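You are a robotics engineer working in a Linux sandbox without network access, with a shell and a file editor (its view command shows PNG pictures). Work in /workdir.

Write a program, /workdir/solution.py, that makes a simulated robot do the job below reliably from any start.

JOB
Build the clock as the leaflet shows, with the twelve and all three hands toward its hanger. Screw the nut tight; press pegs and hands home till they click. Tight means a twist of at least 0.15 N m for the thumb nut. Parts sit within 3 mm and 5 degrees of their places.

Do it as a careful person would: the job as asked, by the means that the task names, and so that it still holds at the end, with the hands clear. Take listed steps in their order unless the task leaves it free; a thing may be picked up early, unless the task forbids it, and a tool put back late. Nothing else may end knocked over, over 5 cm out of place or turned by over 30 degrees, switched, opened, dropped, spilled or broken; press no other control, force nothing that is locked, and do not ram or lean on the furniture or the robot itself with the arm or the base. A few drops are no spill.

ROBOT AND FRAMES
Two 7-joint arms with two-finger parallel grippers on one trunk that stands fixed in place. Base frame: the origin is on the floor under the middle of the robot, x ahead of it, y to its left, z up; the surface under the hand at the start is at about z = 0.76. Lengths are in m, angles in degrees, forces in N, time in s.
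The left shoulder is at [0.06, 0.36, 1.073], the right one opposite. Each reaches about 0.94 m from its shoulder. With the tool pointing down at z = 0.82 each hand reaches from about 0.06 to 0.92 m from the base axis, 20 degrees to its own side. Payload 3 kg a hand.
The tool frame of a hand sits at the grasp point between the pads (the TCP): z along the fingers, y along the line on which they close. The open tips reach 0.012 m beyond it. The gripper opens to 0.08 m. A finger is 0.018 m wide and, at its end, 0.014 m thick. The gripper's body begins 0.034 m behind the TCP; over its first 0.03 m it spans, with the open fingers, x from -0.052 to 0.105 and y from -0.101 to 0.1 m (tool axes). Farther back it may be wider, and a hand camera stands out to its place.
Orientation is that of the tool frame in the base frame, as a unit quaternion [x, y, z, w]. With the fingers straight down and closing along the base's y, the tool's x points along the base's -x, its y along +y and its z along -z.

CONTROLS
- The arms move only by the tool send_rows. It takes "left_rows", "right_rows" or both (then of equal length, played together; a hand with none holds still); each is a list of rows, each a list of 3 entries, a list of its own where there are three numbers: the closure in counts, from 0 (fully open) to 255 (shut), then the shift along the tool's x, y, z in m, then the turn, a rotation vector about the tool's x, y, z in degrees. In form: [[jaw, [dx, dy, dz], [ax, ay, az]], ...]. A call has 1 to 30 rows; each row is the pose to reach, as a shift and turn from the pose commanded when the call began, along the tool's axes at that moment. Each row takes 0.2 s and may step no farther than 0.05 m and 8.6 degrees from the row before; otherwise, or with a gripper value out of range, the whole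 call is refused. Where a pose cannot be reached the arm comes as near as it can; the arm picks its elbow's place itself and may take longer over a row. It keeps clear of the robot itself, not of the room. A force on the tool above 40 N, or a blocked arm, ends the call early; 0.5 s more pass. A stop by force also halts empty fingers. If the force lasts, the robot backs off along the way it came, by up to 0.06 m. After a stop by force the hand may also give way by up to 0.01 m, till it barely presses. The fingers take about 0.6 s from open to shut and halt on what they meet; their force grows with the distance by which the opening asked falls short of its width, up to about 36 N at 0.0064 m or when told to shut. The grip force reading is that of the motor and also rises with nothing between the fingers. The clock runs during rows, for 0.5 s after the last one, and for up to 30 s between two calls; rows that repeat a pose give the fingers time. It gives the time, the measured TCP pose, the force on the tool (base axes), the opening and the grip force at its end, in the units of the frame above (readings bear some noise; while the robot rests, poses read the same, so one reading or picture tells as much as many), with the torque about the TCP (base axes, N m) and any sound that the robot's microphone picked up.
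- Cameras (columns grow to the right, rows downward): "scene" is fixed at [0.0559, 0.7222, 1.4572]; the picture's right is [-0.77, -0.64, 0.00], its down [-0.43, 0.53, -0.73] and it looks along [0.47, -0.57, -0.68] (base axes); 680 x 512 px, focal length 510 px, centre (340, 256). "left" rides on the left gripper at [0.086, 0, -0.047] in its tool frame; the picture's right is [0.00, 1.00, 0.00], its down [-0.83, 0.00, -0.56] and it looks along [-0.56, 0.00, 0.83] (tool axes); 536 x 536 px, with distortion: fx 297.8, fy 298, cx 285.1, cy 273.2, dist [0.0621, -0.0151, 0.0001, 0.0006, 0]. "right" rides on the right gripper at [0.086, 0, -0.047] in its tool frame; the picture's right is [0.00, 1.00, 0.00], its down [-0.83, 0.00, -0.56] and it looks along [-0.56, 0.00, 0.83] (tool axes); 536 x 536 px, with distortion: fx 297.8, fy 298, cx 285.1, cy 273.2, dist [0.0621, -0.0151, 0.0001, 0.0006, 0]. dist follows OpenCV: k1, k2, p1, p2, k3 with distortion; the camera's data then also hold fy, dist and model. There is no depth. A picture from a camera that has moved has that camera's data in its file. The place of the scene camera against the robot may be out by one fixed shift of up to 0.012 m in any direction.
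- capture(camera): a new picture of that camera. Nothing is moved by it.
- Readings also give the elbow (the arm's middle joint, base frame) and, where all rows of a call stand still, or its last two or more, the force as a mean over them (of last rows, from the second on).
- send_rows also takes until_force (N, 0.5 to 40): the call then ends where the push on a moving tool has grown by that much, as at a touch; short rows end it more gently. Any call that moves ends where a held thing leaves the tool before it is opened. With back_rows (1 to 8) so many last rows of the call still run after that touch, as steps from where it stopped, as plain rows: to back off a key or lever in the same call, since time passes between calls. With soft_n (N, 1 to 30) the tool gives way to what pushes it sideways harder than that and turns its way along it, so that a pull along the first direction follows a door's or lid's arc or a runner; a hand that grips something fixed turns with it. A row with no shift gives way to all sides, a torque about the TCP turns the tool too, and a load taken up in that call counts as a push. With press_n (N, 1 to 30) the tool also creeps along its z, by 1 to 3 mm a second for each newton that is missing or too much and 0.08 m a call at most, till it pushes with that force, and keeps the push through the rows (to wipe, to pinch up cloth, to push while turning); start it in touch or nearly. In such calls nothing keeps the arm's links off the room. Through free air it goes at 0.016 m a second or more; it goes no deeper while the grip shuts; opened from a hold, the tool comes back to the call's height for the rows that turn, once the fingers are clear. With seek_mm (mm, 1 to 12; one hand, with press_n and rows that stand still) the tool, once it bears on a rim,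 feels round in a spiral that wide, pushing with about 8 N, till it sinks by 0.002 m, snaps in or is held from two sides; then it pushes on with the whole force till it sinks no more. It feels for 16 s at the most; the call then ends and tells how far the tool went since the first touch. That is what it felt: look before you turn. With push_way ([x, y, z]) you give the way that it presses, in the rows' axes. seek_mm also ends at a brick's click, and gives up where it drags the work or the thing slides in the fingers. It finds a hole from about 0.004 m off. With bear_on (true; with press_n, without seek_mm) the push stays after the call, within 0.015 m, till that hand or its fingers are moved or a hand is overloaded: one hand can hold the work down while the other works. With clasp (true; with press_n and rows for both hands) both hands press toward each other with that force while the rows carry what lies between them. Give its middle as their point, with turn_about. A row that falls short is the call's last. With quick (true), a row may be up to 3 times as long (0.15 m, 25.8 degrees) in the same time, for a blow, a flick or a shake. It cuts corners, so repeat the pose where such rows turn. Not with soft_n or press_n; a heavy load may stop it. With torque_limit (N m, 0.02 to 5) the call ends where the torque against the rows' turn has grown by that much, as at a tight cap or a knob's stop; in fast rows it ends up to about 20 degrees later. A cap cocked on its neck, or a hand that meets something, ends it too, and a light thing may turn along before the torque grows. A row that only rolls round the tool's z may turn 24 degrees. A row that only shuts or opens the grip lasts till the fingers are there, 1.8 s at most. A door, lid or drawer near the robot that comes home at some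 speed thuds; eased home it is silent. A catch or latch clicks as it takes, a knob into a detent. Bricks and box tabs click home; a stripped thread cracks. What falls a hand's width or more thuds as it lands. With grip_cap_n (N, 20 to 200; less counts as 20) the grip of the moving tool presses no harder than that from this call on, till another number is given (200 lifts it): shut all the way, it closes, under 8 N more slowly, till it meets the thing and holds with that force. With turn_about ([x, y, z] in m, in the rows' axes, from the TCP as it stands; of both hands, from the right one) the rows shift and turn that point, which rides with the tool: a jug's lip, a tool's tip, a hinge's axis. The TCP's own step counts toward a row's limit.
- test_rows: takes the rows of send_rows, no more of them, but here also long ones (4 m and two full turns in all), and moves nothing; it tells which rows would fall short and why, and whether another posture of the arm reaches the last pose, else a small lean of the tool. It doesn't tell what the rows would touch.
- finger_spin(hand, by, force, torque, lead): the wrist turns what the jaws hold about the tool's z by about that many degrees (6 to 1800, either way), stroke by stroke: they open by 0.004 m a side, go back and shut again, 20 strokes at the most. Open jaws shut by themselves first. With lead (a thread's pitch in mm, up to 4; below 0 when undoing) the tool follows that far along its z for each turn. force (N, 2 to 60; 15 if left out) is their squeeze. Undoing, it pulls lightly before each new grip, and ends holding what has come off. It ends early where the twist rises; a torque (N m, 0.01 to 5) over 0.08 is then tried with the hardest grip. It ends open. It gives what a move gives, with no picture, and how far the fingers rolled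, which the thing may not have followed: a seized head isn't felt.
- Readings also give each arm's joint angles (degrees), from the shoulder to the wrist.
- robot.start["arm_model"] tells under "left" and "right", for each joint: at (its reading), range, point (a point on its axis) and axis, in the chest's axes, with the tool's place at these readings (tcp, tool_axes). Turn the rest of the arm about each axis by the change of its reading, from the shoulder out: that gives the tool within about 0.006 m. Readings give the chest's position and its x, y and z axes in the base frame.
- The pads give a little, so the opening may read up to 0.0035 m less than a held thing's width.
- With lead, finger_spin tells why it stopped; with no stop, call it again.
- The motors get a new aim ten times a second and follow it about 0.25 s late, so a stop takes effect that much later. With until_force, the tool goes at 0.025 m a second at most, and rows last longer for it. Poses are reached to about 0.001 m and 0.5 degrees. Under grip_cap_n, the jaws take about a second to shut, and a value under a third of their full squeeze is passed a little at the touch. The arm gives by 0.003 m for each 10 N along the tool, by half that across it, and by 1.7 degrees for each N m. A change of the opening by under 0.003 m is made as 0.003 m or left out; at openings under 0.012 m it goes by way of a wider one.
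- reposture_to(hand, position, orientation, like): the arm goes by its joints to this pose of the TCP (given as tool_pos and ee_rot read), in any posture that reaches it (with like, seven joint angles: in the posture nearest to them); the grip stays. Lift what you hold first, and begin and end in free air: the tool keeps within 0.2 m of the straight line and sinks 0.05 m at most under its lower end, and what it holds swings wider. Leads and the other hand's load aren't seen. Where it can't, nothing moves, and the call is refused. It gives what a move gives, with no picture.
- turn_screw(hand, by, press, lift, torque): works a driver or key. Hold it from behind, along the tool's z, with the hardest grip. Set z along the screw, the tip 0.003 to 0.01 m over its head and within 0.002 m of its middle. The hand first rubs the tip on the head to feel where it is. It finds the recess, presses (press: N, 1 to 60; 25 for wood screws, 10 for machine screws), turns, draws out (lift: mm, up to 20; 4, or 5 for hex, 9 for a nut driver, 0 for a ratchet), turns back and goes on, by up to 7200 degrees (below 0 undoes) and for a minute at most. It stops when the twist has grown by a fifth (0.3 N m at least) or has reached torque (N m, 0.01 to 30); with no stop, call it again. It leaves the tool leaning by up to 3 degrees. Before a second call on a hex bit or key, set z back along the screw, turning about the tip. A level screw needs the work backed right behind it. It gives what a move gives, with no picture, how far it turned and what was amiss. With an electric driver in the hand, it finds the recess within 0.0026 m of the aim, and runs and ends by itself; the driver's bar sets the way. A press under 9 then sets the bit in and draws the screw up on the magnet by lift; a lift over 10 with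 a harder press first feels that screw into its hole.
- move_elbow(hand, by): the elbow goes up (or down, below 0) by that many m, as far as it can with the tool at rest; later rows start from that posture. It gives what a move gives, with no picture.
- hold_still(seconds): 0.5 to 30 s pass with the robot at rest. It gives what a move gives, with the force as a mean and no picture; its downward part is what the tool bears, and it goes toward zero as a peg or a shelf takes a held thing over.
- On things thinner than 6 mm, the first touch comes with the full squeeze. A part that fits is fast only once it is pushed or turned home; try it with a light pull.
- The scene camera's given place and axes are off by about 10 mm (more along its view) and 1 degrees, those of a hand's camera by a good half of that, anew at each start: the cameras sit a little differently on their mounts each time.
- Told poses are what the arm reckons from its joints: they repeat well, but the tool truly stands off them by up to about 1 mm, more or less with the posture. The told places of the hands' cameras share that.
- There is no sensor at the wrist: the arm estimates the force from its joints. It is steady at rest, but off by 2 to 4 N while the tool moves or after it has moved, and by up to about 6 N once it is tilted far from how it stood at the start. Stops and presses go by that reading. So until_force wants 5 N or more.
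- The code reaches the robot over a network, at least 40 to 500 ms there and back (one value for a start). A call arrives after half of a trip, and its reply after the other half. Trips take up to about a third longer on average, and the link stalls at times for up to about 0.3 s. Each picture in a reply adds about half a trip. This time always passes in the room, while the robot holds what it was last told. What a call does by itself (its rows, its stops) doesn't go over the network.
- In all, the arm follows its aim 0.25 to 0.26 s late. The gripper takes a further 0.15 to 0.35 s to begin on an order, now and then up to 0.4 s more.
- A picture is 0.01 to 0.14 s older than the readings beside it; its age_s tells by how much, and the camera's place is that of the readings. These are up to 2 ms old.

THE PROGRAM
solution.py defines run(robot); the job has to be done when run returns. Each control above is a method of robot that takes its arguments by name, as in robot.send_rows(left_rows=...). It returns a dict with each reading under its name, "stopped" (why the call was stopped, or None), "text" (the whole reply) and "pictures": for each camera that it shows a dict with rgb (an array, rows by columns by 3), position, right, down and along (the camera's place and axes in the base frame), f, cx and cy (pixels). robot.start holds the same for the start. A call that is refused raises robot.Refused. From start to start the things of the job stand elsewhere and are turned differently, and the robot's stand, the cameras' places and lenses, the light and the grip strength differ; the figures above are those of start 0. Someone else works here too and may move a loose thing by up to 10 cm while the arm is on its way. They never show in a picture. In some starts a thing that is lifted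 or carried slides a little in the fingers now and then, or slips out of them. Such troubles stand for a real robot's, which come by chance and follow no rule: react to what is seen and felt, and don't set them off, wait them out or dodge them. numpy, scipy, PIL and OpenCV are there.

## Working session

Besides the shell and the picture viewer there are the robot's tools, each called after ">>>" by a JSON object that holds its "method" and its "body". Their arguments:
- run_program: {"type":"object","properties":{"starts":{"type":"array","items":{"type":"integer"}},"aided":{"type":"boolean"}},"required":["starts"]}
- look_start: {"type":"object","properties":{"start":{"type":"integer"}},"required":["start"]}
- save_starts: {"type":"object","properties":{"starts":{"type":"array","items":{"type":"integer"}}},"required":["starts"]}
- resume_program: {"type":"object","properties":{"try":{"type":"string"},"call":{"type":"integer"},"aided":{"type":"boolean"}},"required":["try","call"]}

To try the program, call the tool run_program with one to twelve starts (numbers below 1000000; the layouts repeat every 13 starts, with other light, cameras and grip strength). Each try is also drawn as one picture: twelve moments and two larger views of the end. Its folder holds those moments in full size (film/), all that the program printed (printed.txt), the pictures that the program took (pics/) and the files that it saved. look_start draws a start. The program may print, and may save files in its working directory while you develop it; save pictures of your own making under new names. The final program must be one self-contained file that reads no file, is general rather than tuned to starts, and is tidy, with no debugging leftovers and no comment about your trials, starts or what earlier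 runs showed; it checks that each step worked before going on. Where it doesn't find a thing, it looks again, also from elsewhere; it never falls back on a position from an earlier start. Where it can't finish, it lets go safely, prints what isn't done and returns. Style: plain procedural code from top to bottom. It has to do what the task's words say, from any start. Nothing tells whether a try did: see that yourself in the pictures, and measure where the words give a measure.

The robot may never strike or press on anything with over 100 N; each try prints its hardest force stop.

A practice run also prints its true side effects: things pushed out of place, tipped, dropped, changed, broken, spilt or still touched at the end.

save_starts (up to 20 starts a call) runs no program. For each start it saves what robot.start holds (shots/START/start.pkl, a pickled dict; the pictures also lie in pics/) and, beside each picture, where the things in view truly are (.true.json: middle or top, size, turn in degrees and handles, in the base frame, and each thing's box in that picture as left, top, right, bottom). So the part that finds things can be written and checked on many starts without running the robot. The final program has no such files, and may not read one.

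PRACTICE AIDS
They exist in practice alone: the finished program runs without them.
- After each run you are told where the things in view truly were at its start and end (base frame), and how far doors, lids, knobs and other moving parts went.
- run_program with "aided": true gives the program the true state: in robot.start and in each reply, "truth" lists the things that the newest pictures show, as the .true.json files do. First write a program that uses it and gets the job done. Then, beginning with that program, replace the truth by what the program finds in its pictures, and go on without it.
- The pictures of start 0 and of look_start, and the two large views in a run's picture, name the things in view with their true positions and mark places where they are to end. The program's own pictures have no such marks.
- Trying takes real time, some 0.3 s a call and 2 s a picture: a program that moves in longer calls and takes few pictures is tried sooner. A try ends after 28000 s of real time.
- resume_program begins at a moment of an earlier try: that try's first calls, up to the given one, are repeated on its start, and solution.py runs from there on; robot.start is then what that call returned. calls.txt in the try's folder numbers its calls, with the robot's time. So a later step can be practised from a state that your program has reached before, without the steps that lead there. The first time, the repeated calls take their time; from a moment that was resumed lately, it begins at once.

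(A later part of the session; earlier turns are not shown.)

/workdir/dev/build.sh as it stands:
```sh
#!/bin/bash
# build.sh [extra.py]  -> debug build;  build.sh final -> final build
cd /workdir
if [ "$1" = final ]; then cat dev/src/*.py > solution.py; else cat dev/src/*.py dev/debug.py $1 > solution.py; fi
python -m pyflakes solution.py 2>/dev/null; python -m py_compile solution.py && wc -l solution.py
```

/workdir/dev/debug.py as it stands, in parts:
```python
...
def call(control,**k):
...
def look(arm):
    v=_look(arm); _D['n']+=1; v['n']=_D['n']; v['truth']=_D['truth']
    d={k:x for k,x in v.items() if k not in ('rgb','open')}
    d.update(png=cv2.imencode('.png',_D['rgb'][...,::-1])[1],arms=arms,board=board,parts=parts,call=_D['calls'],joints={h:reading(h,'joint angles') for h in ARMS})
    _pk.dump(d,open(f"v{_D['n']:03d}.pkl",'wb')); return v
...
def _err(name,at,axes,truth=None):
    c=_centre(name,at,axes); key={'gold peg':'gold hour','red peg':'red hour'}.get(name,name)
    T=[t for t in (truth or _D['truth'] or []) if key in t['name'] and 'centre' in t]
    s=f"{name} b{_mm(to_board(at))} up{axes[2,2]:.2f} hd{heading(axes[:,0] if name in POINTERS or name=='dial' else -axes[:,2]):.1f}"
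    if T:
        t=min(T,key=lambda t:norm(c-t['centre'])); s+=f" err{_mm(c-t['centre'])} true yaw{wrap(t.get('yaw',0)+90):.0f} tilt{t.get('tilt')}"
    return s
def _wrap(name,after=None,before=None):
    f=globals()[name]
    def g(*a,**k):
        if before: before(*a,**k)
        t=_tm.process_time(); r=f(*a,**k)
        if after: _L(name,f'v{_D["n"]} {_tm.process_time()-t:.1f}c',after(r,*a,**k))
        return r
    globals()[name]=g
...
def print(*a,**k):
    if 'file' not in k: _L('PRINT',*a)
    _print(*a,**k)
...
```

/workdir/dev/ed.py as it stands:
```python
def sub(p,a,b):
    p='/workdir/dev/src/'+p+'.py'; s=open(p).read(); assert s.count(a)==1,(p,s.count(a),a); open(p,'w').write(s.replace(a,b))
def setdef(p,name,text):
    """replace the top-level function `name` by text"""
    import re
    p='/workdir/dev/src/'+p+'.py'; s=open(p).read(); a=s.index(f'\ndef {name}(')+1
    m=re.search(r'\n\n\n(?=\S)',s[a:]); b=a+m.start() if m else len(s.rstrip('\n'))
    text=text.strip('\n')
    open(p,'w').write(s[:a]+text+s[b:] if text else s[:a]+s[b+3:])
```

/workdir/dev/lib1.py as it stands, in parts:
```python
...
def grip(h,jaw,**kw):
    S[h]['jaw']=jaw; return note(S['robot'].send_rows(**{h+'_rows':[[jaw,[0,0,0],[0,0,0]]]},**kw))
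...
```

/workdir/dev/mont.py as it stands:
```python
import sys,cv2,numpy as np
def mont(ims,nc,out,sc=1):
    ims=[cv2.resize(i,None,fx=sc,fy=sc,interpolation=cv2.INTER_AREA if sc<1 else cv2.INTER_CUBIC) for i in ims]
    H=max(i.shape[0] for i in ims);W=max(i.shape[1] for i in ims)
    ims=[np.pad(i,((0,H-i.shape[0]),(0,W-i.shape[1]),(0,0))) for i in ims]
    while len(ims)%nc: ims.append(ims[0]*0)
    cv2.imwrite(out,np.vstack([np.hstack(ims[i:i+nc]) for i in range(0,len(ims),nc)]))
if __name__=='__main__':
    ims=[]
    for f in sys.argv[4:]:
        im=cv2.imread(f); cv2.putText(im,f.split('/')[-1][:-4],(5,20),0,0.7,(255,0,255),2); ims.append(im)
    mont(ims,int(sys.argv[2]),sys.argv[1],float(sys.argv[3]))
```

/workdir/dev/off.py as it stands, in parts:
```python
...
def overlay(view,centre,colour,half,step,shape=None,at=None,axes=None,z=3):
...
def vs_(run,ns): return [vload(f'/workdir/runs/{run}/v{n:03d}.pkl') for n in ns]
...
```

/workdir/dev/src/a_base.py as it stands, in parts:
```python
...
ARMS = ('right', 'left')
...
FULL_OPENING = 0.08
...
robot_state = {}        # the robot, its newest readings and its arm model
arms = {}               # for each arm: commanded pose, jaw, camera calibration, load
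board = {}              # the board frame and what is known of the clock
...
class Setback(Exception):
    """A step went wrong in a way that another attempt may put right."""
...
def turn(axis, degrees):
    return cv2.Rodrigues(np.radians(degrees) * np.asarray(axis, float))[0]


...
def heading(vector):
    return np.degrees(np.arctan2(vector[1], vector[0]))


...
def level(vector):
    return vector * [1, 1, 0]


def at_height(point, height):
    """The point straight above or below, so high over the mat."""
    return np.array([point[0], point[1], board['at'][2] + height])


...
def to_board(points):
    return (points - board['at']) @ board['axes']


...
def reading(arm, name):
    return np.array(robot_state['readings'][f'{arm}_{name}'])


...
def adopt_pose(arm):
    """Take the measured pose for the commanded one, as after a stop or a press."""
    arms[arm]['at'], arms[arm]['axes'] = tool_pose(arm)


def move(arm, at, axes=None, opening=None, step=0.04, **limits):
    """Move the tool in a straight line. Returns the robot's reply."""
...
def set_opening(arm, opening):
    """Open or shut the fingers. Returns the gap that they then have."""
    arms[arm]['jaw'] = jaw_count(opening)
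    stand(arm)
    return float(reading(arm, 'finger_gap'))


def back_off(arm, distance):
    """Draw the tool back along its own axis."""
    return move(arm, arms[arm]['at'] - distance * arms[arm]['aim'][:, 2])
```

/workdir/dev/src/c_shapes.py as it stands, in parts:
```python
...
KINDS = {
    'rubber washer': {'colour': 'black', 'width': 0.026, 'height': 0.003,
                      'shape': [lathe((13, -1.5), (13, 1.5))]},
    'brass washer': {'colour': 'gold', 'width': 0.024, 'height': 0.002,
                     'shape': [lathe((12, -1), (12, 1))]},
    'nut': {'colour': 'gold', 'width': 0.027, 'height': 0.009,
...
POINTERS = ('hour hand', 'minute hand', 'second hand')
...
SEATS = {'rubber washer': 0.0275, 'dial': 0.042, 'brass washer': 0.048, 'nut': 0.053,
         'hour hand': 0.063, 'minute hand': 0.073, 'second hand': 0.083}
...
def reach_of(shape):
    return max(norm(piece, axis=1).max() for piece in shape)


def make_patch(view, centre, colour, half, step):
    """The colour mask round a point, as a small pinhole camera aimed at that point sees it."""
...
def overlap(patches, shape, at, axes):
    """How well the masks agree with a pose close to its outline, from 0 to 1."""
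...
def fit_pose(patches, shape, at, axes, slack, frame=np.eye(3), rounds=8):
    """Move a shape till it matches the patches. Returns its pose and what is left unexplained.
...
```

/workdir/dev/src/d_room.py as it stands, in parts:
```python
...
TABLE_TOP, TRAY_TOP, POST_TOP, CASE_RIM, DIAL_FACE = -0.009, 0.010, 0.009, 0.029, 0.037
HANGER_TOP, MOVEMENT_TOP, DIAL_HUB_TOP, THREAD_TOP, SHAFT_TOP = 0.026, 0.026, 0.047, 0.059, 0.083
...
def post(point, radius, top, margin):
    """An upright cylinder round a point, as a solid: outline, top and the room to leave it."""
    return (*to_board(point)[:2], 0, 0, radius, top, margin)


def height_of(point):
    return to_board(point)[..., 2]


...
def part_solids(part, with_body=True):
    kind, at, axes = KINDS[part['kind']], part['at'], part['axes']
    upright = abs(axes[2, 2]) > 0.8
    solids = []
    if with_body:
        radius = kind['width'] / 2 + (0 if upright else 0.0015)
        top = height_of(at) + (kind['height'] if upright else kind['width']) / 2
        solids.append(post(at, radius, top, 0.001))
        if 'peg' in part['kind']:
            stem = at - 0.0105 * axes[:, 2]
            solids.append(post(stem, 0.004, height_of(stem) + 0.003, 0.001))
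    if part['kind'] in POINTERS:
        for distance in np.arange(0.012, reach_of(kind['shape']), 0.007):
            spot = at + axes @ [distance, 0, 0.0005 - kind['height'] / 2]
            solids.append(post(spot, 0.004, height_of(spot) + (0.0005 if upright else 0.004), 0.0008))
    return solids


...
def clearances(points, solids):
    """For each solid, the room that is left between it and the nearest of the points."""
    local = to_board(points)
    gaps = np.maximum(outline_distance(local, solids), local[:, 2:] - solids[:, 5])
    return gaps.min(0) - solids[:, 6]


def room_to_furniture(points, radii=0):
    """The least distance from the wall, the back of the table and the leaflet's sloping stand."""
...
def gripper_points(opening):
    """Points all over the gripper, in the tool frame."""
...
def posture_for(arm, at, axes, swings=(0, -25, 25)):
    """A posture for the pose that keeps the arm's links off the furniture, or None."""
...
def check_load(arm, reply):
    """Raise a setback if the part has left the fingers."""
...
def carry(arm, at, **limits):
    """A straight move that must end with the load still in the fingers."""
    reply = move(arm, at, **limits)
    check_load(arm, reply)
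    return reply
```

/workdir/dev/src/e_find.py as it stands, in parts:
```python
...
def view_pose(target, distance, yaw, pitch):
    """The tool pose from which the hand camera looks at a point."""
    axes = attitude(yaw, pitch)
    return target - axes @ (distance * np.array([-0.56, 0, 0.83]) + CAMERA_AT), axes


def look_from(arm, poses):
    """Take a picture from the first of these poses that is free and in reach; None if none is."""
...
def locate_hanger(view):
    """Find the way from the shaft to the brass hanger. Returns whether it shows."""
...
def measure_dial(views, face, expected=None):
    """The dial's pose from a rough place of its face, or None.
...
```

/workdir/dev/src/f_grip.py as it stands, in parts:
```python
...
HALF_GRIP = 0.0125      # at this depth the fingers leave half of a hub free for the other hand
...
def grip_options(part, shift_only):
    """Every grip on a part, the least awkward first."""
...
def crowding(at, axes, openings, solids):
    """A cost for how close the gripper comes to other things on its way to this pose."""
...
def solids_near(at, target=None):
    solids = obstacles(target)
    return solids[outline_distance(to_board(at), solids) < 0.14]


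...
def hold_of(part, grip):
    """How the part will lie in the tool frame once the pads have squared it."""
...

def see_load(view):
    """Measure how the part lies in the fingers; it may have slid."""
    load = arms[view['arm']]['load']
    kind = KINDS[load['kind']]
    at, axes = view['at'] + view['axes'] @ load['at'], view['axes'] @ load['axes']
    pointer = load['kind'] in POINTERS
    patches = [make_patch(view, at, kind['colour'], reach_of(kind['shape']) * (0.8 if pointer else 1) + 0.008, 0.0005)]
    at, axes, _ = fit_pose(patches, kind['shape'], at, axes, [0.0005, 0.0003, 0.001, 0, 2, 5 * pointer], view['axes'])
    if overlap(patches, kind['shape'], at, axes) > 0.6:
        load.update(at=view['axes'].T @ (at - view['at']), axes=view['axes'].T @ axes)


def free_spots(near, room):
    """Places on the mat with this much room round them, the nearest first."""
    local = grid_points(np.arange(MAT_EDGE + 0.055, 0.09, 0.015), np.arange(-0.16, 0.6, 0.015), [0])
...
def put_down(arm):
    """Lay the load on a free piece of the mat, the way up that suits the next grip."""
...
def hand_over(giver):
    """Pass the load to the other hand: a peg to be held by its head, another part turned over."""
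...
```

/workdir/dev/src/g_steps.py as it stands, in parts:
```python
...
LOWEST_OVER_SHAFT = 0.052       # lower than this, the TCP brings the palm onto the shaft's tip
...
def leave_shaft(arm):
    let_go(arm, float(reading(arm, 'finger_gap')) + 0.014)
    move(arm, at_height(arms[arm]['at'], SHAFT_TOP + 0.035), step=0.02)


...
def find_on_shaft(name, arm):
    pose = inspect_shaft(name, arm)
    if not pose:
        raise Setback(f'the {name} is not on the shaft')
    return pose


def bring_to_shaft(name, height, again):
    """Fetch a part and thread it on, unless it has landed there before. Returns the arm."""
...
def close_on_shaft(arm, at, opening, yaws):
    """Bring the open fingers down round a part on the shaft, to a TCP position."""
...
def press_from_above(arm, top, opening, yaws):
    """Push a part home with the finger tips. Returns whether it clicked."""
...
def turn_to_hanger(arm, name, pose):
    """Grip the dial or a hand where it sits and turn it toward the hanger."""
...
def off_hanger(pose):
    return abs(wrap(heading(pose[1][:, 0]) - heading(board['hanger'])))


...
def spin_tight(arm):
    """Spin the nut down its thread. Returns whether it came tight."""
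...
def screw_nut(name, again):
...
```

View /tmp/o.png

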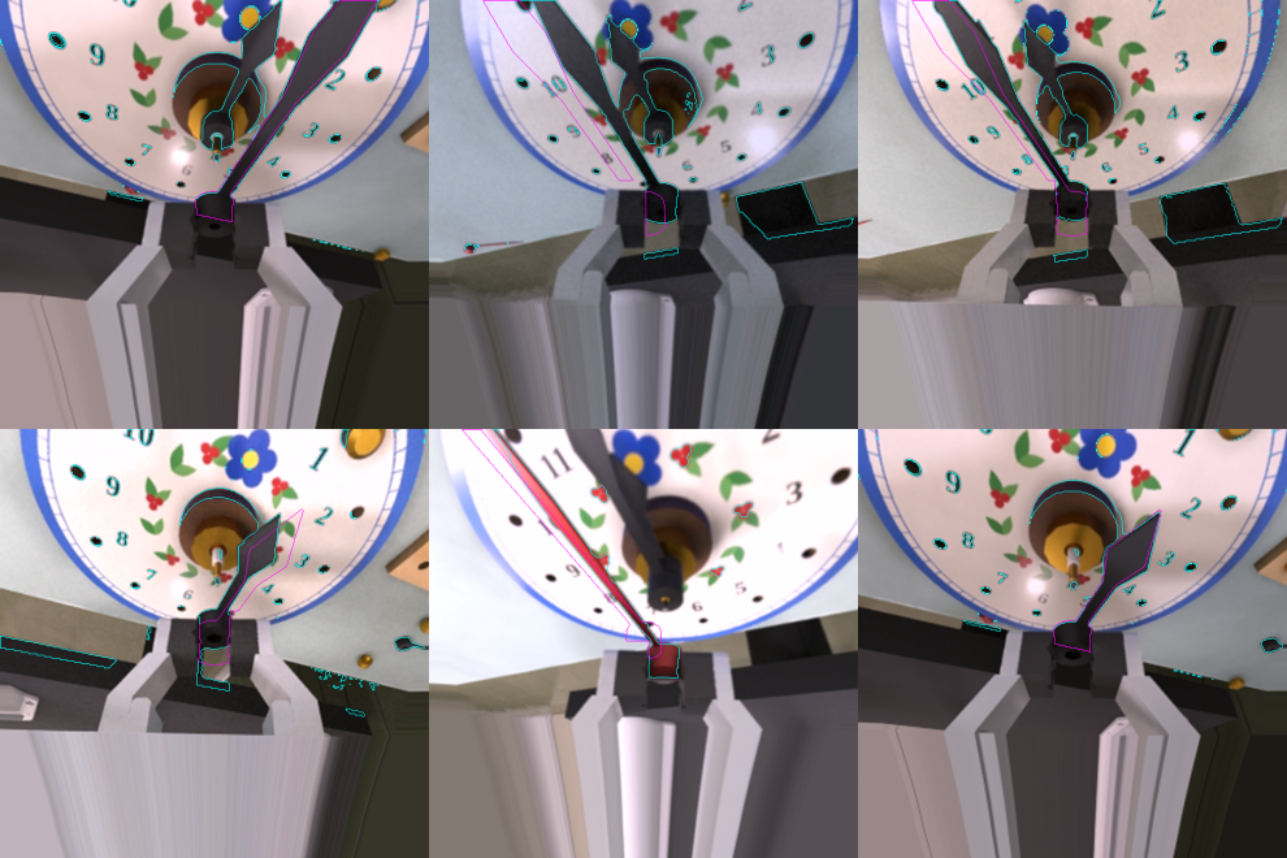

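```bash
cd /workdir/dev; cat > t5.py <<'E'
exec(open('off.py').read())
ims=[]
for run,n,tr in (('027_start12',58,-0.4),('027_start1',60,1.0),('027_start6',87,0.3),('027_start6',50,3.3),('027_start6',93,1.9),('027_start12',52,-0.3),('027_start1',54,1.1),('027_start1',66,1.2),('027_start12',84,-0.3)):
    v=vs_(run,[n])[0]; arm=v['arm']; l=arms[arm]['load']; k=KINDS[l['kind']]
    at,axes=v['at']+v['axes']@l['at'],v['axes']@l['axes']
    R0=reach_of(k['shape']); c=at+axes[:,0]*R0*0.58
    p=[make_patch(v,c,k['colour'],R0*0.55+0.004,0.0004)]
    out=[]
    for sl in ([0.0005,0.0003,0.001,0,2,5],[0.0005,0.0003,0.001,0,0,5]):
        a,R,left=fit_pose(p,k['shape'],at,axes,sl,v['axes'])
        if not out: ims.append(cv2.resize(overlay(v,c,k['colour'],R0*0.55+0.004,0.0004,k['shape'],a,R),(400,400),interpolation=cv2.INTER_AREA))
        out.append(f"hd{heading(R[:,0]):.1f} tilt{np.degrees(np.arcsin(R[2,0])):.1f} d{(v['axes'].T@(a-at)*1000).round(1)} left{left:.1f} q{overlap(p,k['shape'],a,R):.2f}")
    print(run,n,l['kind'],f"true{tr} prior{heading(axes[:,0]):.1f}",out)
cv2.imwrite('/tmp/o.png',np.vstack([np.hstack(ims[i:i+3]) for i in (0,3)]))
E
python t5.py
```

```text
027_start12 58 minute hand true-0.4 prior-0.7 ['hd1.3 tilt3.2 d[-0.   0.1 -0.8] left435.4 q0.83', 'hd-0.2 tilt-0.1 d[ 0.2  0.  -1. ] left442.6 q0.81']
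027_start1 60 minute hand true1.0 prior0.2 ['hd-0.4 tilt2.0 d[-0.3  0.  -1.5] left431.6 q0.85', 'hd0.4 tilt0.0 d[ 0.1 -0.  -1.8] left434.6 q0.85']
027_start6 87 minute hand true0.3 prior0.3 ['hd-0.3 tilt1.7 d[ 0.1 -0.  -1.1] left431.8 q0.84', 'hd0.5 tilt-0.0 d[-0.1 -0.  -0.6] left441.9 q0.82']
027_start6 50 hour hand true3.3 prior0.6 ['hd2.9 tilt-0.0 d[ 0.2  0.2 -0.5] left154.7 q0.88', 'hd2.7 tilt0.2 d[ 0.2  0.1 -0.5] left154.8 q0.88']
027_start6 93 second hand true1.9 prior0.5 ['hd2.1 tilt-1.7 d[-0.1 -0.1 -0. ] left167.1 q0.78', 'hd1.0 tilt-0.1 d[-0.4 -0.1 -0.2] left166.5 q0.78']
027_start12 52 hour hand true-0.3 prior-0.3 ['hd0.1 tilt0.3 d[ 0.2  0.  -0.9] left151.8 q0.84', 'hd-0.1 tilt0.0 d[ 0.   0.1 -0.7] left152.2 q0.84']
027_start1 54 hour hand true1.1 prior0.5 ['hd0.6 tilt0.2 d[ 0.3 -0.  -0.7] left169.9 q0.87', 'hd0.3 tilt-0.2 d[ 0.2 -0.  -0.6] left170.4 q0.86']
027_start1 66 second hand true1.2 prior0.6 ['hd0.9 tilt-0.6 d[ 0.1 -0.1  0.2] left171.2 q0.83', 'hd0.8 tilt-0.2 d[-0.2 -0.2  0.6] left171.2 q0.84']
027_start12 84 second hand true-0.3 prior-0.6 ['hd-0.2 tilt0.2 d[0.1 0.1 0.4] left146.7 q0.86', 'hd-0.5 tilt-0.3 d[0.3 0.1 0.2] left148.0 q0.85']
```

View /tmp/o.png

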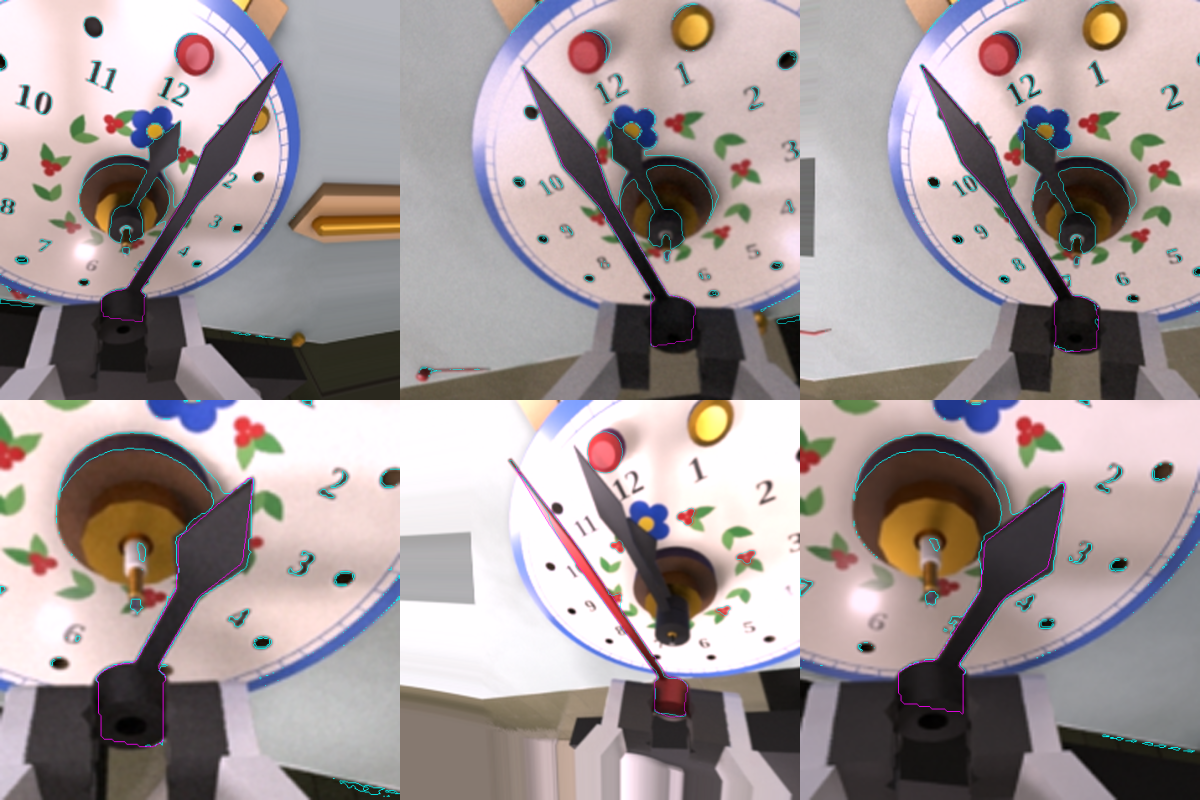

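```bash
cd /workdir/dev; cat > t6.py <<'E'
exec(open('off.py').read())
v=vs_('028_start10',[145])[0]
p=[p for p in parts if p['kind']=='minute hand'][0]; print(to_board(p['at']),p['axes'][:,2])
sol=solids_near(p['at'],p)
for o in grip_options(p,False):
    if o['use']=='turn over':
        pts=np.concatenate([gripper_points(x) for x in (o['opening'],o['width'])])@o['axes'].T+o['at']
        r=clearances(pts,sol)
        print(round(o['cost'],1),round(heading(-o['axes'][:,0])),round(crowding(o['at'],o['axes'],(o['opening'],o['width']),sol),1),round(room_to_furniture(pts),3),round(r.min(),4),sol[r.argmin()].round(3),[posture_for(a,o['at'],o['axes']) is not None for a in ARMS])
E
python t6.py; grep -h track_dial ../runs/027_start{1,12,6}/log.txt | cut -c1-100 | head -8; grep -h locate_hanger ../runs/027_start{1,12,6}/log.txt | cut -c1-100
```

```text
[0.0559 0.1398 0.0045] [-0.063   0.0812 -0.9947]
0.0 105 8.4 0.019 -0.0011 [0.063 0.13  0.    0.    0.004 0.008 0.001] [True, False]
0.0 150 8.2 0.021 -0.0011 [0.063 0.13  0.    0.    0.004 0.008 0.001] [True, True]
0.5 -30 7.7 0.046 -0.0011 [0.063 0.13  0.    0.    0.004 0.008 0.001] [True, True]
0.5 -75 8.4 0.019 -0.0011 [0.063 0.13  0.    0.    0.004 0.008 0.001] [True, True]
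1.0 105 8.4 0.019 -0.0011 [0.063 0.13  0.    0.    0.004 0.008 0.001] [True, False]
1.0 150 8.2 0.021 -0.0011 [0.063 0.13  0.    0.    0.004 0.008 0.001] [True, True]
1.5 -30 7.7 0.046 -0.0011 [0.063 0.13  0.    0.    0.004 0.008 0.001] [True, True]
1.5 -75 8.4 0.019 -0.0011 [0.063 0.13  0.    0.    0.004 0.008 0.001] [True, True]
2.0 60 inf 0.02 -0.0046 [0.063 0.13  0.    0.    0.004 0.008 0.001] [True, True]
2.0 -165 inf 0.018 -0.0046 [0.063 0.13  0.    0.    0.004 0.008 0.001] [True, True]
2.5 15 inf 0.056 -0.0046 [0.063 0.13  0.    0.    0.004 0.008 0.001] [True, True]
2.5 -120 inf 0.02 -0.0046 [0.063 0.13  0.    0.    0.004 0.008 0.001] [True, True]
3.0 60 inf 0.02 -0.004 [0.063 0.13  0.    0.    0.004 0.008 0.001] [True, True]
3.0 -165 inf 0.018 -0.004 [0.063 0.13  0.    0.    0.004 0.008 0.001] [True, True]
3.5 15 inf 0.056 -0.004 [0.063 0.13  0.    0.    0.004 0.008 0.001] [True, True]
3.5 -120 inf 0.02 -0.004 [0.063 0.13  0.    0.    0.004 0.008 0.001] [True, True]
[182 430s 589w] track_dial v48 0.0c [0.5718 0.0998 0.8073] 0.47
[203 467s 639w] track_dial v51 0.0c [0.5713 0.0994 0.8066] 1.14
[165 374s 570w] track_dial v46 0.0c [0.4692 0.0021 0.806 ] -0.35
[207 427s 660w] track_dial v49 0.0c [0.4694 0.0002 0.8068] 1.40
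[173 398s 622w] track_dial v44 0.0c [0.5704 0.0979 0.8068] 0.81
[193 427s 658w] track_dial v47 0.0c [0.5698 0.0988 0.806 ] 0.93
[44 61s 82w] locate_hanger v18 0.0c True 0.42
[44 53s 81w] locate_hanger v18 0.0c True -0.39
[44 53s 83w] locate_hanger v18 0.0c True 0.42
```

```bash
cd /workdir/dev; cat ed.py; cat > e1.py <<'E'
from ed import *
sub('d_room.py',"""        for distance in np.arange(0.012, reach_of(kind['shape']), 0.007):
            spot = at + axes @ [distance, 0, 0.0005 - kind['height'] / 2]
            solids.append(post(spot, 0.004, height_of(spot) + (0.0005 if upright else 0.004), 0.0008))
""","""        for distance in np.r_[0.01, 0.014, 0.018, np.arange(0.024, reach_of(kind['shape']), 0.007)]:
            spot, half = at + axes @ [distance, 0, 0.0005 - kind['height'] / 2], 0.002 if distance < 0.02 else 0.004
            solids.append(post(spot, half, height_of(spot) + (0.0005 if upright else half), 0.0008))
""")
setdef('f_grip.py','see_load','''def see_load(view):
    """Measure how the part lies in the fingers; it may have slid."""
    load = arms[view['arm']]['load']
    kind = KINDS[load['kind']]
    at, axes = view['at'] + view['axes'] @ load['at'], view['axes'] @ load['axes']
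    middle, half, slack = at, reach_of(kind['shape']) + 0.008, [0.0005, 0.0003, 0.001, 0, 2, 0]
    if load['kind'] in POINTERS:
        # One picture does not tell a blade's tilt from its heading, and the heading is what counts.
        middle, half, slack[4:] = at + 0.52 * half * axes[:, 0], 0.55 * half, [0, 5]
    patches = [make_patch(view, middle, kind['colour'], half, 0.0005)]
    at, axes, _ = fit_pose(patches, kind['shape'], at, axes, slack, view['axes'])
    if overlap(patches, kind['shape'], at, axes) > 0.6:
        load.update(at=view['axes'].T @ (at - view['at']), axes=view['axes'].T @ axes)
''')
E
python e1.py; grep -n "def put_down" -A12 src/f_grip.py | head -20
```

```text
def sub(p,a,b):
    p='/workdir/dev/src/'+p+'.py'; s=open(p).read(); assert s.count(a)==1,(p,s.count(a),a); open(p,'w').write(s.replace(a,b))
def setdef(p,name,text):
    """replace the top-level function `name` by text"""
    import re
    p='/workdir/dev/src/'+p+'.py'; s=open(p).read(); a=s.index(f'\ndef {name}(')+1
    m=re.search(r'\n\n\n(?=\S)',s[a:]); b=a+m.start() if m else len(s.rstrip('\n'))
    text=text.strip('\n')
    open(p,'w').write(s[:a]+text+s[b:] if text else s[:a]+s[b+3:])
272:def put_down(arm):
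273-    """Lay the load on a free piece of the mat, the way up that suits the next grip."""
274-    load = arms[arm]['load']
275-    name, shape = load['kind'], KINDS[load['kind']]['shape']
276-    rise = (load['resting'] @ load['axes'])[2, 2]
277-    topple = rise < -0.75 if 'peg' in name else abs(rise) < 0.75
278-    opening = 0.045 if topple else load['width'] + 0.01
279-    outline = np.concatenate(shape) @ load['axes'].T + load['at']
280-    solids = obstacles()
281-    room = 0.1 if name == 'dial' else 0.06 if topple else 0.04
282-    for spot in free_spots(arms[arm]['at'], room)[::3][:25]:
283-        plans = []
284-        for spin in range(0, 360, 30):Traceback (most recent call last):
  File "/workdir/dev/e1.py", line 2, in <module>
    sub('d_room.py',"""        for distance in np.arange(0.012, reach_of(kind['shape']), 0.007):
    ~~~^^^^^^^^^^^^^^^^^^^^^^^^^^^^^^^^^^^^^^^^^^^^^^^^^^^^^^^^^^^^^^^^^^^^^^^^^^^^^^^^^^^^^^^^^
                spot = at + axes @ [distance, 0, 0.0005 - kind['height'] / 2]
                ^^^^^^^^^^^^^^^^^^^^^^^^^^^^^^^^^^^^^^^^^^^^^^^^^^^^^^^^^^^^^
    ...<3 lines>...
                solids.append(post(spot, half, height_of(spot) + (0.0005 if upright else half), 0.0008))
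                ^^^^^^^^^^^^^^^^^^^^^^^^^^^^^^^^^^^^^^^^^^^^^^^^^^^^^^^^^^^^^^^^^^^^^^^^^^^^^^^^^^^^^^^^
    """)
    ^^^^
  File "/workdir/dev/ed.py", line 2, in sub
    p='/workdir/dev/src/'+p+'.py'; s=open(p).read(); assert s.count(a)==1,(p,s.count(a),a); open(p,'w').write(s.replace(a,b))
                                     ~~~~^^^
FileNotFoundError: [Errno 2] No such file or directory: '/workdir/dev/src/d_room.py.py'
```

```bash
cd /workdir; tail -8 runs/028_start9/log.txt | cut -c1-330; grep -rh "thud\|heard" runs/02[3-8]*/log.txt | grep -o "heard: [a-z ,]*" | sort | uniq -c
```

```text
[403 1809s 3069w]     finger_spin right {} [0.5701, 0.0987, 0.8322] F [1.5, 0.3, 0.9] gap 0.0408 ['fingers rolled: 900.0', 'strokes: 6']
[405 1874s 3223w]     finger_spin right {} [0.5705, 0.0986, 0.8331] F [0.8, 0.7, 0.7] gap 0.0405 ['fingers rolled: 900.0', 'strokes: 6']
[412 1880s 3229w] seen_on_shaft v98 0.0c nut b[-59.7, 224.1, 57.6] up1.00 hd152.7 err[-0.7, 0.1, 4.5] true yaw82 tilt180
[419 1890s 3247w] PRINT Setback: the nut slipped out of the fingers.
[419 1890s 3247w] attempt v99 42.4c ==== screw_nut nut False
[420 1894s 3260w] step_aside v99 0.1c right True
[421 1897s 3269w] step_aside v99 0.0c left True
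[421 1897s 3269w] attempt v99 0.1c ==== draw_back None True
      1 heard: pop
     28 heard: snap
      2 heard: thud
```

```bash
cd /workdir/dev; sed -i "s/'d_room.py'/'d_room'/; s/'f_grip.py'/'f_grip'/" e1.py; cat >> e1.py <<'E'
sub('f_grip','''    """Places on the mat with this much room round them, the nearest first."""
''','''    """Places on the mat with this much room round them, the nearest first; none lately tried."""
''')
sub('f_grip','''    spots = local @ board['axes'].T + board['at']
    return''','''    spots = local @ board['axes'].T + board['at']
    for tried in board['tried places'][-3:]:
        spots = spots[norm(level(spots - tried), axis=1) > 0.03]
    return''')
sub('g_steps','''    if name == 'dial' or name in POINTERS:
        axes = turn(Z, heading(board['hanger']) - heading(axes @ load['axes'][:, 0])) @ axes
    underside = np.concatenate(KINDS[name]['shape'])[:, 2].min()
    offset = axes @ load['at']
    height = max(height, LOWEST_OVER_SHAFT + offset[2])
    carry(arm, at_height(board['shaft'], SHAFT_TOP + 0.02 - underside) - offset, axes=axes)
    carry(arm, at_height(board['shaft'], SHAFT_TOP + 0.003 - underside) - offset, step=0.01)
    for _ in range(3):
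''','''    hold_over_shaft(arm, 0.02)
    if name in POINTERS:
        see_load(look(arm))
    hold_over_shaft(arm, 0.003)
    offset = arms[arm]['aim'] @ load['at']
    height = max(height, LOWEST_OVER_SHAFT + offset[2])
    for _ in range(3):
''')
sub('g_steps','''def lower_onto_shaft(''','''def hold_over_shaft(arm, gap):
    """Bring the load this far over the shaft's tip; the dial and the hands face the hanger."""
    load, axes = arms[arm]['load'], arms[arm]['aim']
    if load['kind'] == 'dial' or load['kind'] in POINTERS:
        axes = turn(Z, heading(board['hanger']) - heading(axes @ load['axes'][:, 0])) @ axes
    underside = np.concatenate(KINDS[load['kind']]['shape'])[:, 2].min()
    at = at_height(board['shaft'], SHAFT_TOP + gap - underside) - axes @ load['at']
    carry(arm, at, axes=axes, step=0.01 + gap)


def lower_onto_shaft(''')
setdef('g_steps','turn_nut_over','''def close_on_nut(arm, depth):
    """Bring the open fingers round the nut, with its middle this far beyond the TCP."""
    seen = height_of(find_on_shaft('nut', arm)[0])
    # Amid the other brass the nut looks a little higher than it is.
    at = at_height(board['shaft'], SEATS['nut'] if seen < THREAD_TOP + 0.002 else THREAD_TOP + 0.0045)
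    close_on_shaft(arm, at + depth * Z, 0.036, range(0, 360, 15))
    return at


def turn_nut_over(arm):
    """Lift a nut that does not bite off the shaft and lay it down the other way up."""
    nut, width = {'kind': 'nut', 'at': close_on_nut(arm, HALF_GRIP), 'axes': np.eye(3)}, KINDS['nut']['width']
    if not fingers_close_on(arm, width):
        raise Setback('the fingers did not close on the nut')
    arms[arm]['load'] = hold_of(nut, {'at': arms[arm]['at'], 'axes': arms[arm]['aim'], 'width': width})
    if carry(arm, at_height(arms[arm]['at'], SHAFT_TOP + 0.045), step=0.005, until_force=5)['stopped']:
        leave_shaft(arm)
        raise Setback('the nut does not come off')
    put_down(hand_over(arm))


def measure_clock(arm):
    """Look at the dial and the hanger together. Returns the dial's pose."""
    present = heading(-arms[arm]['aim'][:, 0])
    target = board['face'] + 0.03 * board['hanger']
    for distance, pitch in ((0.23, 25), (0.2, 10)):
        view = look_from(arm, [view_pose(target, distance, present + extra, pitch)
                               for extra in (0, 45, -45, 90, -90, 180)])
        pose = view and measure_dial([view], board['face'], board['twelve'])
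        if pose:
            board['shaft'] = at_height(pose[0], 0)
            board.update(face=at_height(pose[0], DIAL_FACE), twelve=heading(pose[1][:, 0]))
            if locate_hanger(view):
                return pose
    raise Setback('the dial and its hanger are not in sight')
''')
setdef('g_steps','screw_nut','''def screw_nut(name, again):
    arm = bring_to_shaft(name, THREAD_TOP - 0.001, again)
    if not arms[arm]['load']:
        close_on_nut(arm, 0.009)
    arms[arm]['load'] = None
    tight = spin_tight(arm)
    leave_shaft(arm)
    if not tight:
        turn_nut_over(arm)
        raise Setback('the nut did not come tight')
    pose = find_on_shaft(name, arm)
    dial = measure_clock(arm)
    if off_hanger(dial) > 3.5:
        close_on_nut(arm, 0.009)
        call('finger_spin', hand=arm, by=-120, force=60)
        adopt_pose(arm)
        leave_shaft(arm)
        turn_to_hanger(arm, 'dial', dial)
        raise Setback('the dial turned with the nut')
    board['fitted'][name] = pose
''')
sub('g_steps','''        if off_hanger(pose) > 3:
            turn_to_hanger(arm, name, pose)
        elif robot_state['clicks'] == clicks:
            top = at_height(board['shaft'], SEATS[name] + KINDS[name]['height'] / 2)
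            press_from_above(arm, top, 0 if name == 'second hand' else 0.008, range(0, 360, 30))
        else:
            board['fitted'][name] = pose
            return
    raise Setback(f'the {name} does not click home toward the hanger')
''','''        if robot_state['clicks'] > clicks:
            board['fitted'][name] = pose
            if off_hanger(pose) > 5:
                print(f'The {name} is fast, but {off_hanger(pose):.0f} degrees off the hanger.')
            return
        if off_hanger(pose) > 2.5:
            turn_to_hanger(arm, name, pose)
        else:
            top = at_height(board['shaft'], SEATS[name] + KINDS[name]['height'] / 2)
            press_from_above(arm, top, 0 if name == 'second hand' else 0.008, range(0, 360, 30))
    raise Setback(f'the {name} does not click home')
''')
sub('g_steps','''    """Grip the dial or a hand where it sits and turn it toward the hanger."""''','''    """Grip the dial or a hand that sits loose on the shaft and turn it toward the hanger."""''')
sub('g_steps','''    set_opening(arm, 0)
    move(arm, arms[arm]['at'], turn(Z, error) @ arms[arm]['aim'], torque_limit=0.3)
''','''    if fingers_close_on(arm, KINDS[name]['width']):
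        move(arm, arms[arm]['at'], turn(Z, error) @ arms[arm]['aim'], torque_limit=0.3)
''')
sub('g_steps','''            check_load(arm, back_off(arm, min(0.07''','''            if not arms[arm]['load']:
                set_opening(arm, min(float(reading(arm, 'finger_gap')) + 0.008, FULL_OPENING))
            check_load(arm, back_off(arm, min(0.07''')
sub('g_steps','''        except Setback as trouble:''','''        except (Setback, ArithmeticError, LookupError, TypeError, ValueError, cv2.error) as trouble:''')
sub('f_grip','''def pick_up(''','''def fingers_close_on(arm, width):
    """Shut the fingers. Returns whether they meet a thing of this width; the pads give a little."""
    return abs(set_opening(arm, 0) + 0.0012 - width) < 0.0028


def pick_up(''')
sub('f_grip',"short > 0.002 or abs(set_opening(arm, 0) + 0.0012 - grip['width']) > 0.0028:","short > 0.002 or not fingers_close_on(arm, grip['width']):")
sub('f_grip',"> 0.003 or abs(set_opening(taker, 0) + 0.0012 - width) > 0.0025:","> 0.003 or not fingers_close_on(taker, width):")
E
python e1.py; cat >> debug.py <<'E'
_wrap('measure_clock',lambda r,a:_err('dial',*r)+f" hanger{heading(board['hanger']):.1f} shaft{board['shaft']}")
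E
sed -i "s/    if 'file' not in k: _L('PRINT',\*a)/    if 'file' not in k: _L('PRINT',*a,'' if _tb.format_exc().startswith(('NoneType')) or 'Setback:' in _tb.format_exc().splitlines()[-1] else _tb.format_exc())/" debug.py; grep -n "PRINT" debug.py; ./build.sh; python t6.py | head -5; sed -n '/^def screw_nut/,/^def press_hand/p' src/g_steps.py | head -5
```

```text
64:    if 'file' not in k: _L('PRINT',*a,'' if _tb.format_exc().startswith(('NoneType')) or 'Setback:' in _tb.format_exc().splitlines()[-1] else _tb.format_exc())
2168 solution.py
[0.0559 0.1398 0.0045] [-0.063   0.0812 -0.9947]
0.0 105 1.8 0.019 0.0008 [0.062 0.132 0.    0.    0.002 0.008 0.001] [True, False]
0.0 150 1.6 0.021 0.0008 [0.062 0.132 0.    0.    0.002 0.008 0.001] [True, True]
0.5 -30 1.1 0.046 0.0008 [0.062 0.132 0.    0.    0.002 0.008 0.001] [True, True]
0.5 -75 1.8 0.019 0.0008 [0.062 0.132 0.    0.    0.002 0.008 0.001] [True, True]
def screw_nut(name, again):
    arm = bring_to_shaft(name, THREAD_TOP - 0.001, again)
    if not arms[arm]['load']:
        close_on_nut(arm, 0.009)
    arms[arm]['load'] = None
```

>>> {"method": "run_program", "body": {"starts": [111,112,114,108], "aided": true}}

```text
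start 111: the program ran to its end; ended at 1495 s after 825 calls; force stops 0; side effects: none; picture: runs/029_start111/film.png
truly, at the start (base frame, m): rubber washer middle [0.645, -0.27, 0.779], turned -90.0 degrees; clock dial middle [0.591, 0.441, 0.778], turned -7.0 degrees; brass washer middle [0.585, -0.27, 0.779], turned -90.0 degrees; thumb nut middle [0.506, -0.327, 0.77], turned 106.0 degrees; gold hour peg middle [0.428, -0.177, 0.776], turned 151.0 degrees; gold hour peg middle [0.722, -0.075, 0.776], turned 39.0 degrees; red hour peg middle [0.553, -0.126, 0.776], turned 104.0 degrees; gold hour peg middle [0.477, -0.145, 0.776], turned 177.0 degrees; gold hour peg middle [0.658, -0.335, 0.769], turned -77.0 degrees; red hour peg middle [0.734, -0.317, 0.776], turned 68.0 degrees; gold hour peg middle [0.63, -0.147, 0.781], turned -90.0 degrees; gold hour peg middle [0.586, -0.103, 0.781], turned -90.0 degrees; red hour peg middle [0.769, 0.119, 0.767], turned 47.0 degrees; gold hour peg middle [0.566, -0.36, 0.767], turned 142.0 degrees; gold hour peg middle [0.437, -0.235, 0.776], turned 95.0 degrees; red hour peg middle [0.783, -0.132, 0.767], turned 172.0 degrees
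truly, at the end (base frame, m): clock dial middle [0.572, 0.101, 0.807], turned -91.0 degrees; thumb nut middle [0.572, 0.101, 0.822], turned -96.0 degrees; gold hour peg middle [0.534, 0.04, 0.808], turned 167.0 degrees; gold hour peg middle [0.609, 0.163, 0.808], turned 135.0 degrees; red hour peg middle [0.5, 0.103, 0.808], turned -167.0 degrees; gold hour peg middle [0.537, 0.164, 0.808], turned -147.0 degrees; gold hour peg middle [0.861, -0.415, 0.767], turned -43.0 degrees; red hour peg middle [0.644, 0.1, 0.809], turned 175.0 degrees; gold hour peg middle [0.606, 0.038, 0.808], turned -105.0 degrees; gold hour peg middle [0.633, 0.064, 0.808], turned -60.0 degrees; red hour peg middle [0.57, 0.029, 0.808], turned -73.0 degrees; gold hour peg middle [0.509, 0.067, 0.808], turned 153.0 degrees; gold hour peg middle [0.51, 0.139, 0.808], turned -117.0 degrees; red hour peg middle [0.574, 0.173, 0.808], turned 29.0 degrees; hour hand middle [0.505, -0.061, 0.773], turned 180.0 degrees; minute hand middle [0.505, -0.181, 0.773], turned 180.0 degrees
Setback: there is no room to look at the red peg.
Setback: there is no room to look at the red peg.
Setback: the fingers did not close on the gold peg.
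Setback: the fingers did not close on the gold peg.
Setback: the gold peg cannot be gripped where it lies.
Setback: the gold peg cannot be gripped where it lies.
Setback: the gold peg cannot be gripped where it lies.
Setback: the gold peg cannot be gripped where it lies.
Setback: the gold peg cannot be gripped where it lies.
Setback: the gold peg cannot be gripped where it lies.
Setback: the gold peg cannot be gripped where it lies.
Setback: the gold peg cannot be gripped where it lies.
Setback: the gold peg cannot be gripped where it lies.
Setback: the gold peg cannot be gripped where it lies.
Not done: peg 11, hour hand, minute hand, second hand.

start 112: the program ran to its end; ended at 1467 s after 909 calls; force stops 0; side effects: none; picture: runs/029_start112/film.png
truly, at the start (base frame, m): rubber washer middle [0.645, -0.27, 0.779], turned -90.0 degrees; clock dial middle [0.625, 0.335, 0.778], turned 50.0 degrees; brass washer middle [0.585, -0.27, 0.779], turned -90.0 degrees; thumb nut middle [0.524, -0.305, 0.773], turned 90.0 degrees; gold hour peg middle [0.586, -0.059, 0.781], turned -90.0 degrees; gold hour peg middle [0.784, -0.115, 0.767], turned -178.0 degrees; red hour peg middle [0.432, -0.203, 0.776], turned 99.0 degrees; gold hour peg middle [0.424, -0.152, 0.776], turned 37.0 degrees; gold hour peg middle [0.725, -0.206, 0.776], turned 108.0 degrees; red hour peg middle [0.559, -0.357, 0.767], turned 100.0 degrees; gold hour peg middle [0.63, -0.147, 0.781], turned -90.0 degrees; gold hour peg middle [0.472, -0.16, 0.776], turned 132.0 degrees; red hour peg middle [0.684, -0.023, 0.776], turned -179.0 degrees; gold hour peg middle [0.599, -0.366, 0.767], turned -126.0 degrees; gold hour peg middle [0.402, -0.066, 0.767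], turned -176.0 degrees; red hour peg middle [0.764, -0.062, 0.767], turned 21.0 degrees
truly, at the end (base frame, m): clock dial middle [0.573, 0.101, 0.807], turned -91.0 degrees; thumb nut middle [0.573, 0.1, 0.822], turned -169.0 degrees; gold hour peg middle [0.635, 0.064, 0.808], turned 179.0 degrees; gold hour peg middle [0.61, 0.163, 0.808], turned -16.0 degrees; red hour peg middle [0.645, 0.1, 0.808], turned 167.0 degrees; gold hour peg middle [0.511, 0.066, 0.808], turned 180.0 degrees; gold hour peg middle [0.537, 0.039, 0.808], turned 134.0 degrees; red hour peg middle [0.574, 0.173, 0.808], turned -135.0 degrees; gold hour peg middle [0.609, 0.038, 0.808], turned -75.0 degrees; gold hour peg middle [0.636, 0.136, 0.808], turned 122.0 degrees; red hour peg middle [0.573, 0.029, 0.808], turned 76.0 degrees; gold hour peg middle [0.511, 0.138, 0.808], turned -165.0 degrees; gold hour peg middle [0.538, 0.164, 0.809], turned 119.0 degrees; red hour peg middle [0.501, 0.102, 0.808], turned -165.0 degrees; hour hand middle [0.594, 0.1, 0.832], turned -91.0 degrees; minute hand middle [0.609, 0.1, 0.842], turned -91.0 degrees
Setback: the fingers did not close on the red peg.
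Setback: the fingers did not close on the gold peg.
Setback: the gold peg slipped out of the fingers.
Setback: the minute hand cannot be gripped where it lies.
The clock is built.

start 114: the program ran to its end; ended at 1125 s after 713 calls; force stops 0; side effects: none; picture: runs/029_start114/film.png
truly, at the start (base frame, m): rubber washer middle [0.595, -0.32, 0.779], turned -90.0 degrees; clock dial middle [0.575, 0.285, 0.778], turned 50.0 degrees; brass washer middle [0.535, -0.32, 0.779], turned -90.0 degrees; thumb nut middle [0.48, -0.28, 0.773], turned -75.0 degrees; gold hour peg middle [0.536, -0.109, 0.781], turned -90.0 degrees; gold hour peg middle [0.715, -0.202, 0.767], turned 22.0 degrees; red hour peg middle [0.58, -0.153, 0.781], turned -90.0 degrees; gold hour peg middle [0.383, -0.279, 0.776], turned -29.0 degrees; gold hour peg middle [0.534, -0.28, 0.776], turned 87.0 degrees; red hour peg middle [0.664, -0.239, 0.776], turned 21.0 degrees; gold hour peg middle [0.58, -0.197, 0.781], turned -90.0 degrees; gold hour peg middle [0.359, -0.064, 0.767], turned -114.0 degrees; red hour peg middle [0.674, 0.024, 0.776], turned 134.0 degrees; gold hour peg middle [0.581, -0.39, 0.769], turned -93.0 degrees; gold hour peg middle [0.58, -0.109, 0.781], turned -90.0 degrees; red hour peg middle [0.739, -0.252, 0.767], turned 86.0 degrees
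truly, at the end (base frame, m): clock dial middle [0.521, 0.05, 0.807], turned -91.0 degrees; thumb nut middle [0.521, 0.05, 0.822], turned 40.0 degrees; gold hour peg middle [0.458, 0.015, 0.808], turned -105.0 degrees; gold hour peg middle [0.486, 0.113, 0.808], turned -121.0 degrees; red hour peg middle [0.593, 0.049, 0.808], turned -60.0 degrees; gold hour peg middle [0.558, 0.112, 0.808], turned -166.0 degrees; gold hour peg middle [0.46, 0.087, 0.808], turned -103.0 degrees; red hour peg middle [0.449, 0.052, 0.809], turned -164.0 degrees; gold hour peg middle [0.556, -0.013, 0.808], turned -75.0 degrees; red hour peg middle [0.523, 0.122, 0.808], turned -102.0 degrees; gold hour peg middle [0.585, 0.085, 0.809], turned -90.0 degrees; gold hour peg middle [0.484, -0.011, 0.808], turned -15.0 degrees; red hour peg middle [0.52, -0.022, 0.808], turned -124.0 degrees; hour hand middle [0.543, 0.05, 0.832], turned -90.0 degrees; minute hand middle [0.558, 0.05, 0.842], turned -91.0 degrees; second hand middle [0.56, 0.05, 0.852], turned -91.0 degrees
The clock is built.

start 108: the program ran to its end; ended at 1432 s after 760 calls; force stops 0; side effects: none; picture: runs/029_start108/film.png
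truly, at the start (base frame, m): rubber washer middle [0.495, -0.37, 0.779], turned -90.0 degrees; clock dial middle [0.497, 0.313, 0.778], turned 174.0 degrees; brass washer middle [0.435, -0.37, 0.779], turned -90.0 degrees; thumb nut middle [0.305, -0.304, 0.773], turned 158.0 degrees; gold hour peg middle [0.406, -0.218, 0.776], turned -141.0 degrees; gold hour peg middle [0.636, -0.128, 0.767], turned 177.0 degrees; red hour peg middle [0.48, -0.203, 0.781], turned -90.0 degrees; gold hour peg middle [0.321, -0.258, 0.776], turned 148.0 degrees; gold hour peg middle [0.48, -0.428, 0.767], turned -18.0 degrees; red hour peg middle [0.417, -0.435, 0.767], turned -111.0 degrees; gold hour peg middle [0.26, -0.13, 0.767], turned 154.0 degrees; gold hour peg middle [0.292, 0.045, 0.776], turned 148.0 degrees; red hour peg middle [0.579, -0.173, 0.776], turned 149.0 degrees; gold hour peg middle [0.531, -0.455, 0.767], turned 93.0 degrees; gold hour peg middle [0.48, -0.159, 0.781], turned -90.0 degrees; red hour peg middle [0.633, -0.162, 0.767], turned -125.0 degrees
truly, at the end (base frame, m): clock dial middle [0.421, 0.001, 0.807], turned -91.0 degrees; thumb nut middle [0.42, 0.0, 0.822], turned 139.0 degrees; gold hour peg middle [0.359, 0.038, 0.809], turned 92.0 degrees; gold hour peg middle [0.458, 0.063, 0.808], turned 104.0 degrees; red hour peg middle [0.493, 0.0, 0.808], turned -60.0 degrees; gold hour peg middle [0.386, 0.064, 0.808], turned 33.0 degrees; gold hour peg middle [0.48, -0.428, 0.767], turned -18.0 degrees; red hour peg middle [0.42, -0.071, 0.808], turned -164.0 degrees; gold hour peg middle [0.358, -0.034, 0.808], turned -152.0 degrees; gold hour peg middle [0.384, -0.061, 0.808], turned 18.0 degrees; red hour peg middle [0.422, 0.073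, 0.808], turned -165.0 degrees; gold hour peg middle [0.456, -0.062, 0.808], turned 179.0 degrees; gold hour peg middle [0.483, -0.036, 0.808], turned -75.0 degrees; red hour peg middle [0.349, 0.002, 0.808], turned 136.0 degrees; hour hand middle [0.355, -0.161, 0.773], turned -180.0 degrees; minute hand middle [0.355, -0.281, 0.773], turned -180.0 degrees
Setback: there is no room to look at the gold peg.
Setback: the gold peg cannot be gripped where it lies.
Setback: the gold peg cannot be gripped where it lies.
Setback: the gold peg cannot be gripped where it lies.
Setback: the gold peg cannot be gripped where it lies.
Setback: the gold peg cannot be gripped where it lies.
Setback: the gold peg cannot be gripped where it lies.
Setback: the gold peg cannot be gripped where it lies.
Setback: the gold peg cannot be gripped where it lies.
Setback: the gold peg cannot be gripped where it lies.
Setback: the gold peg cannot be gripped where it lies.
Not done: peg 11, hour hand, minute hand, second hand.
```

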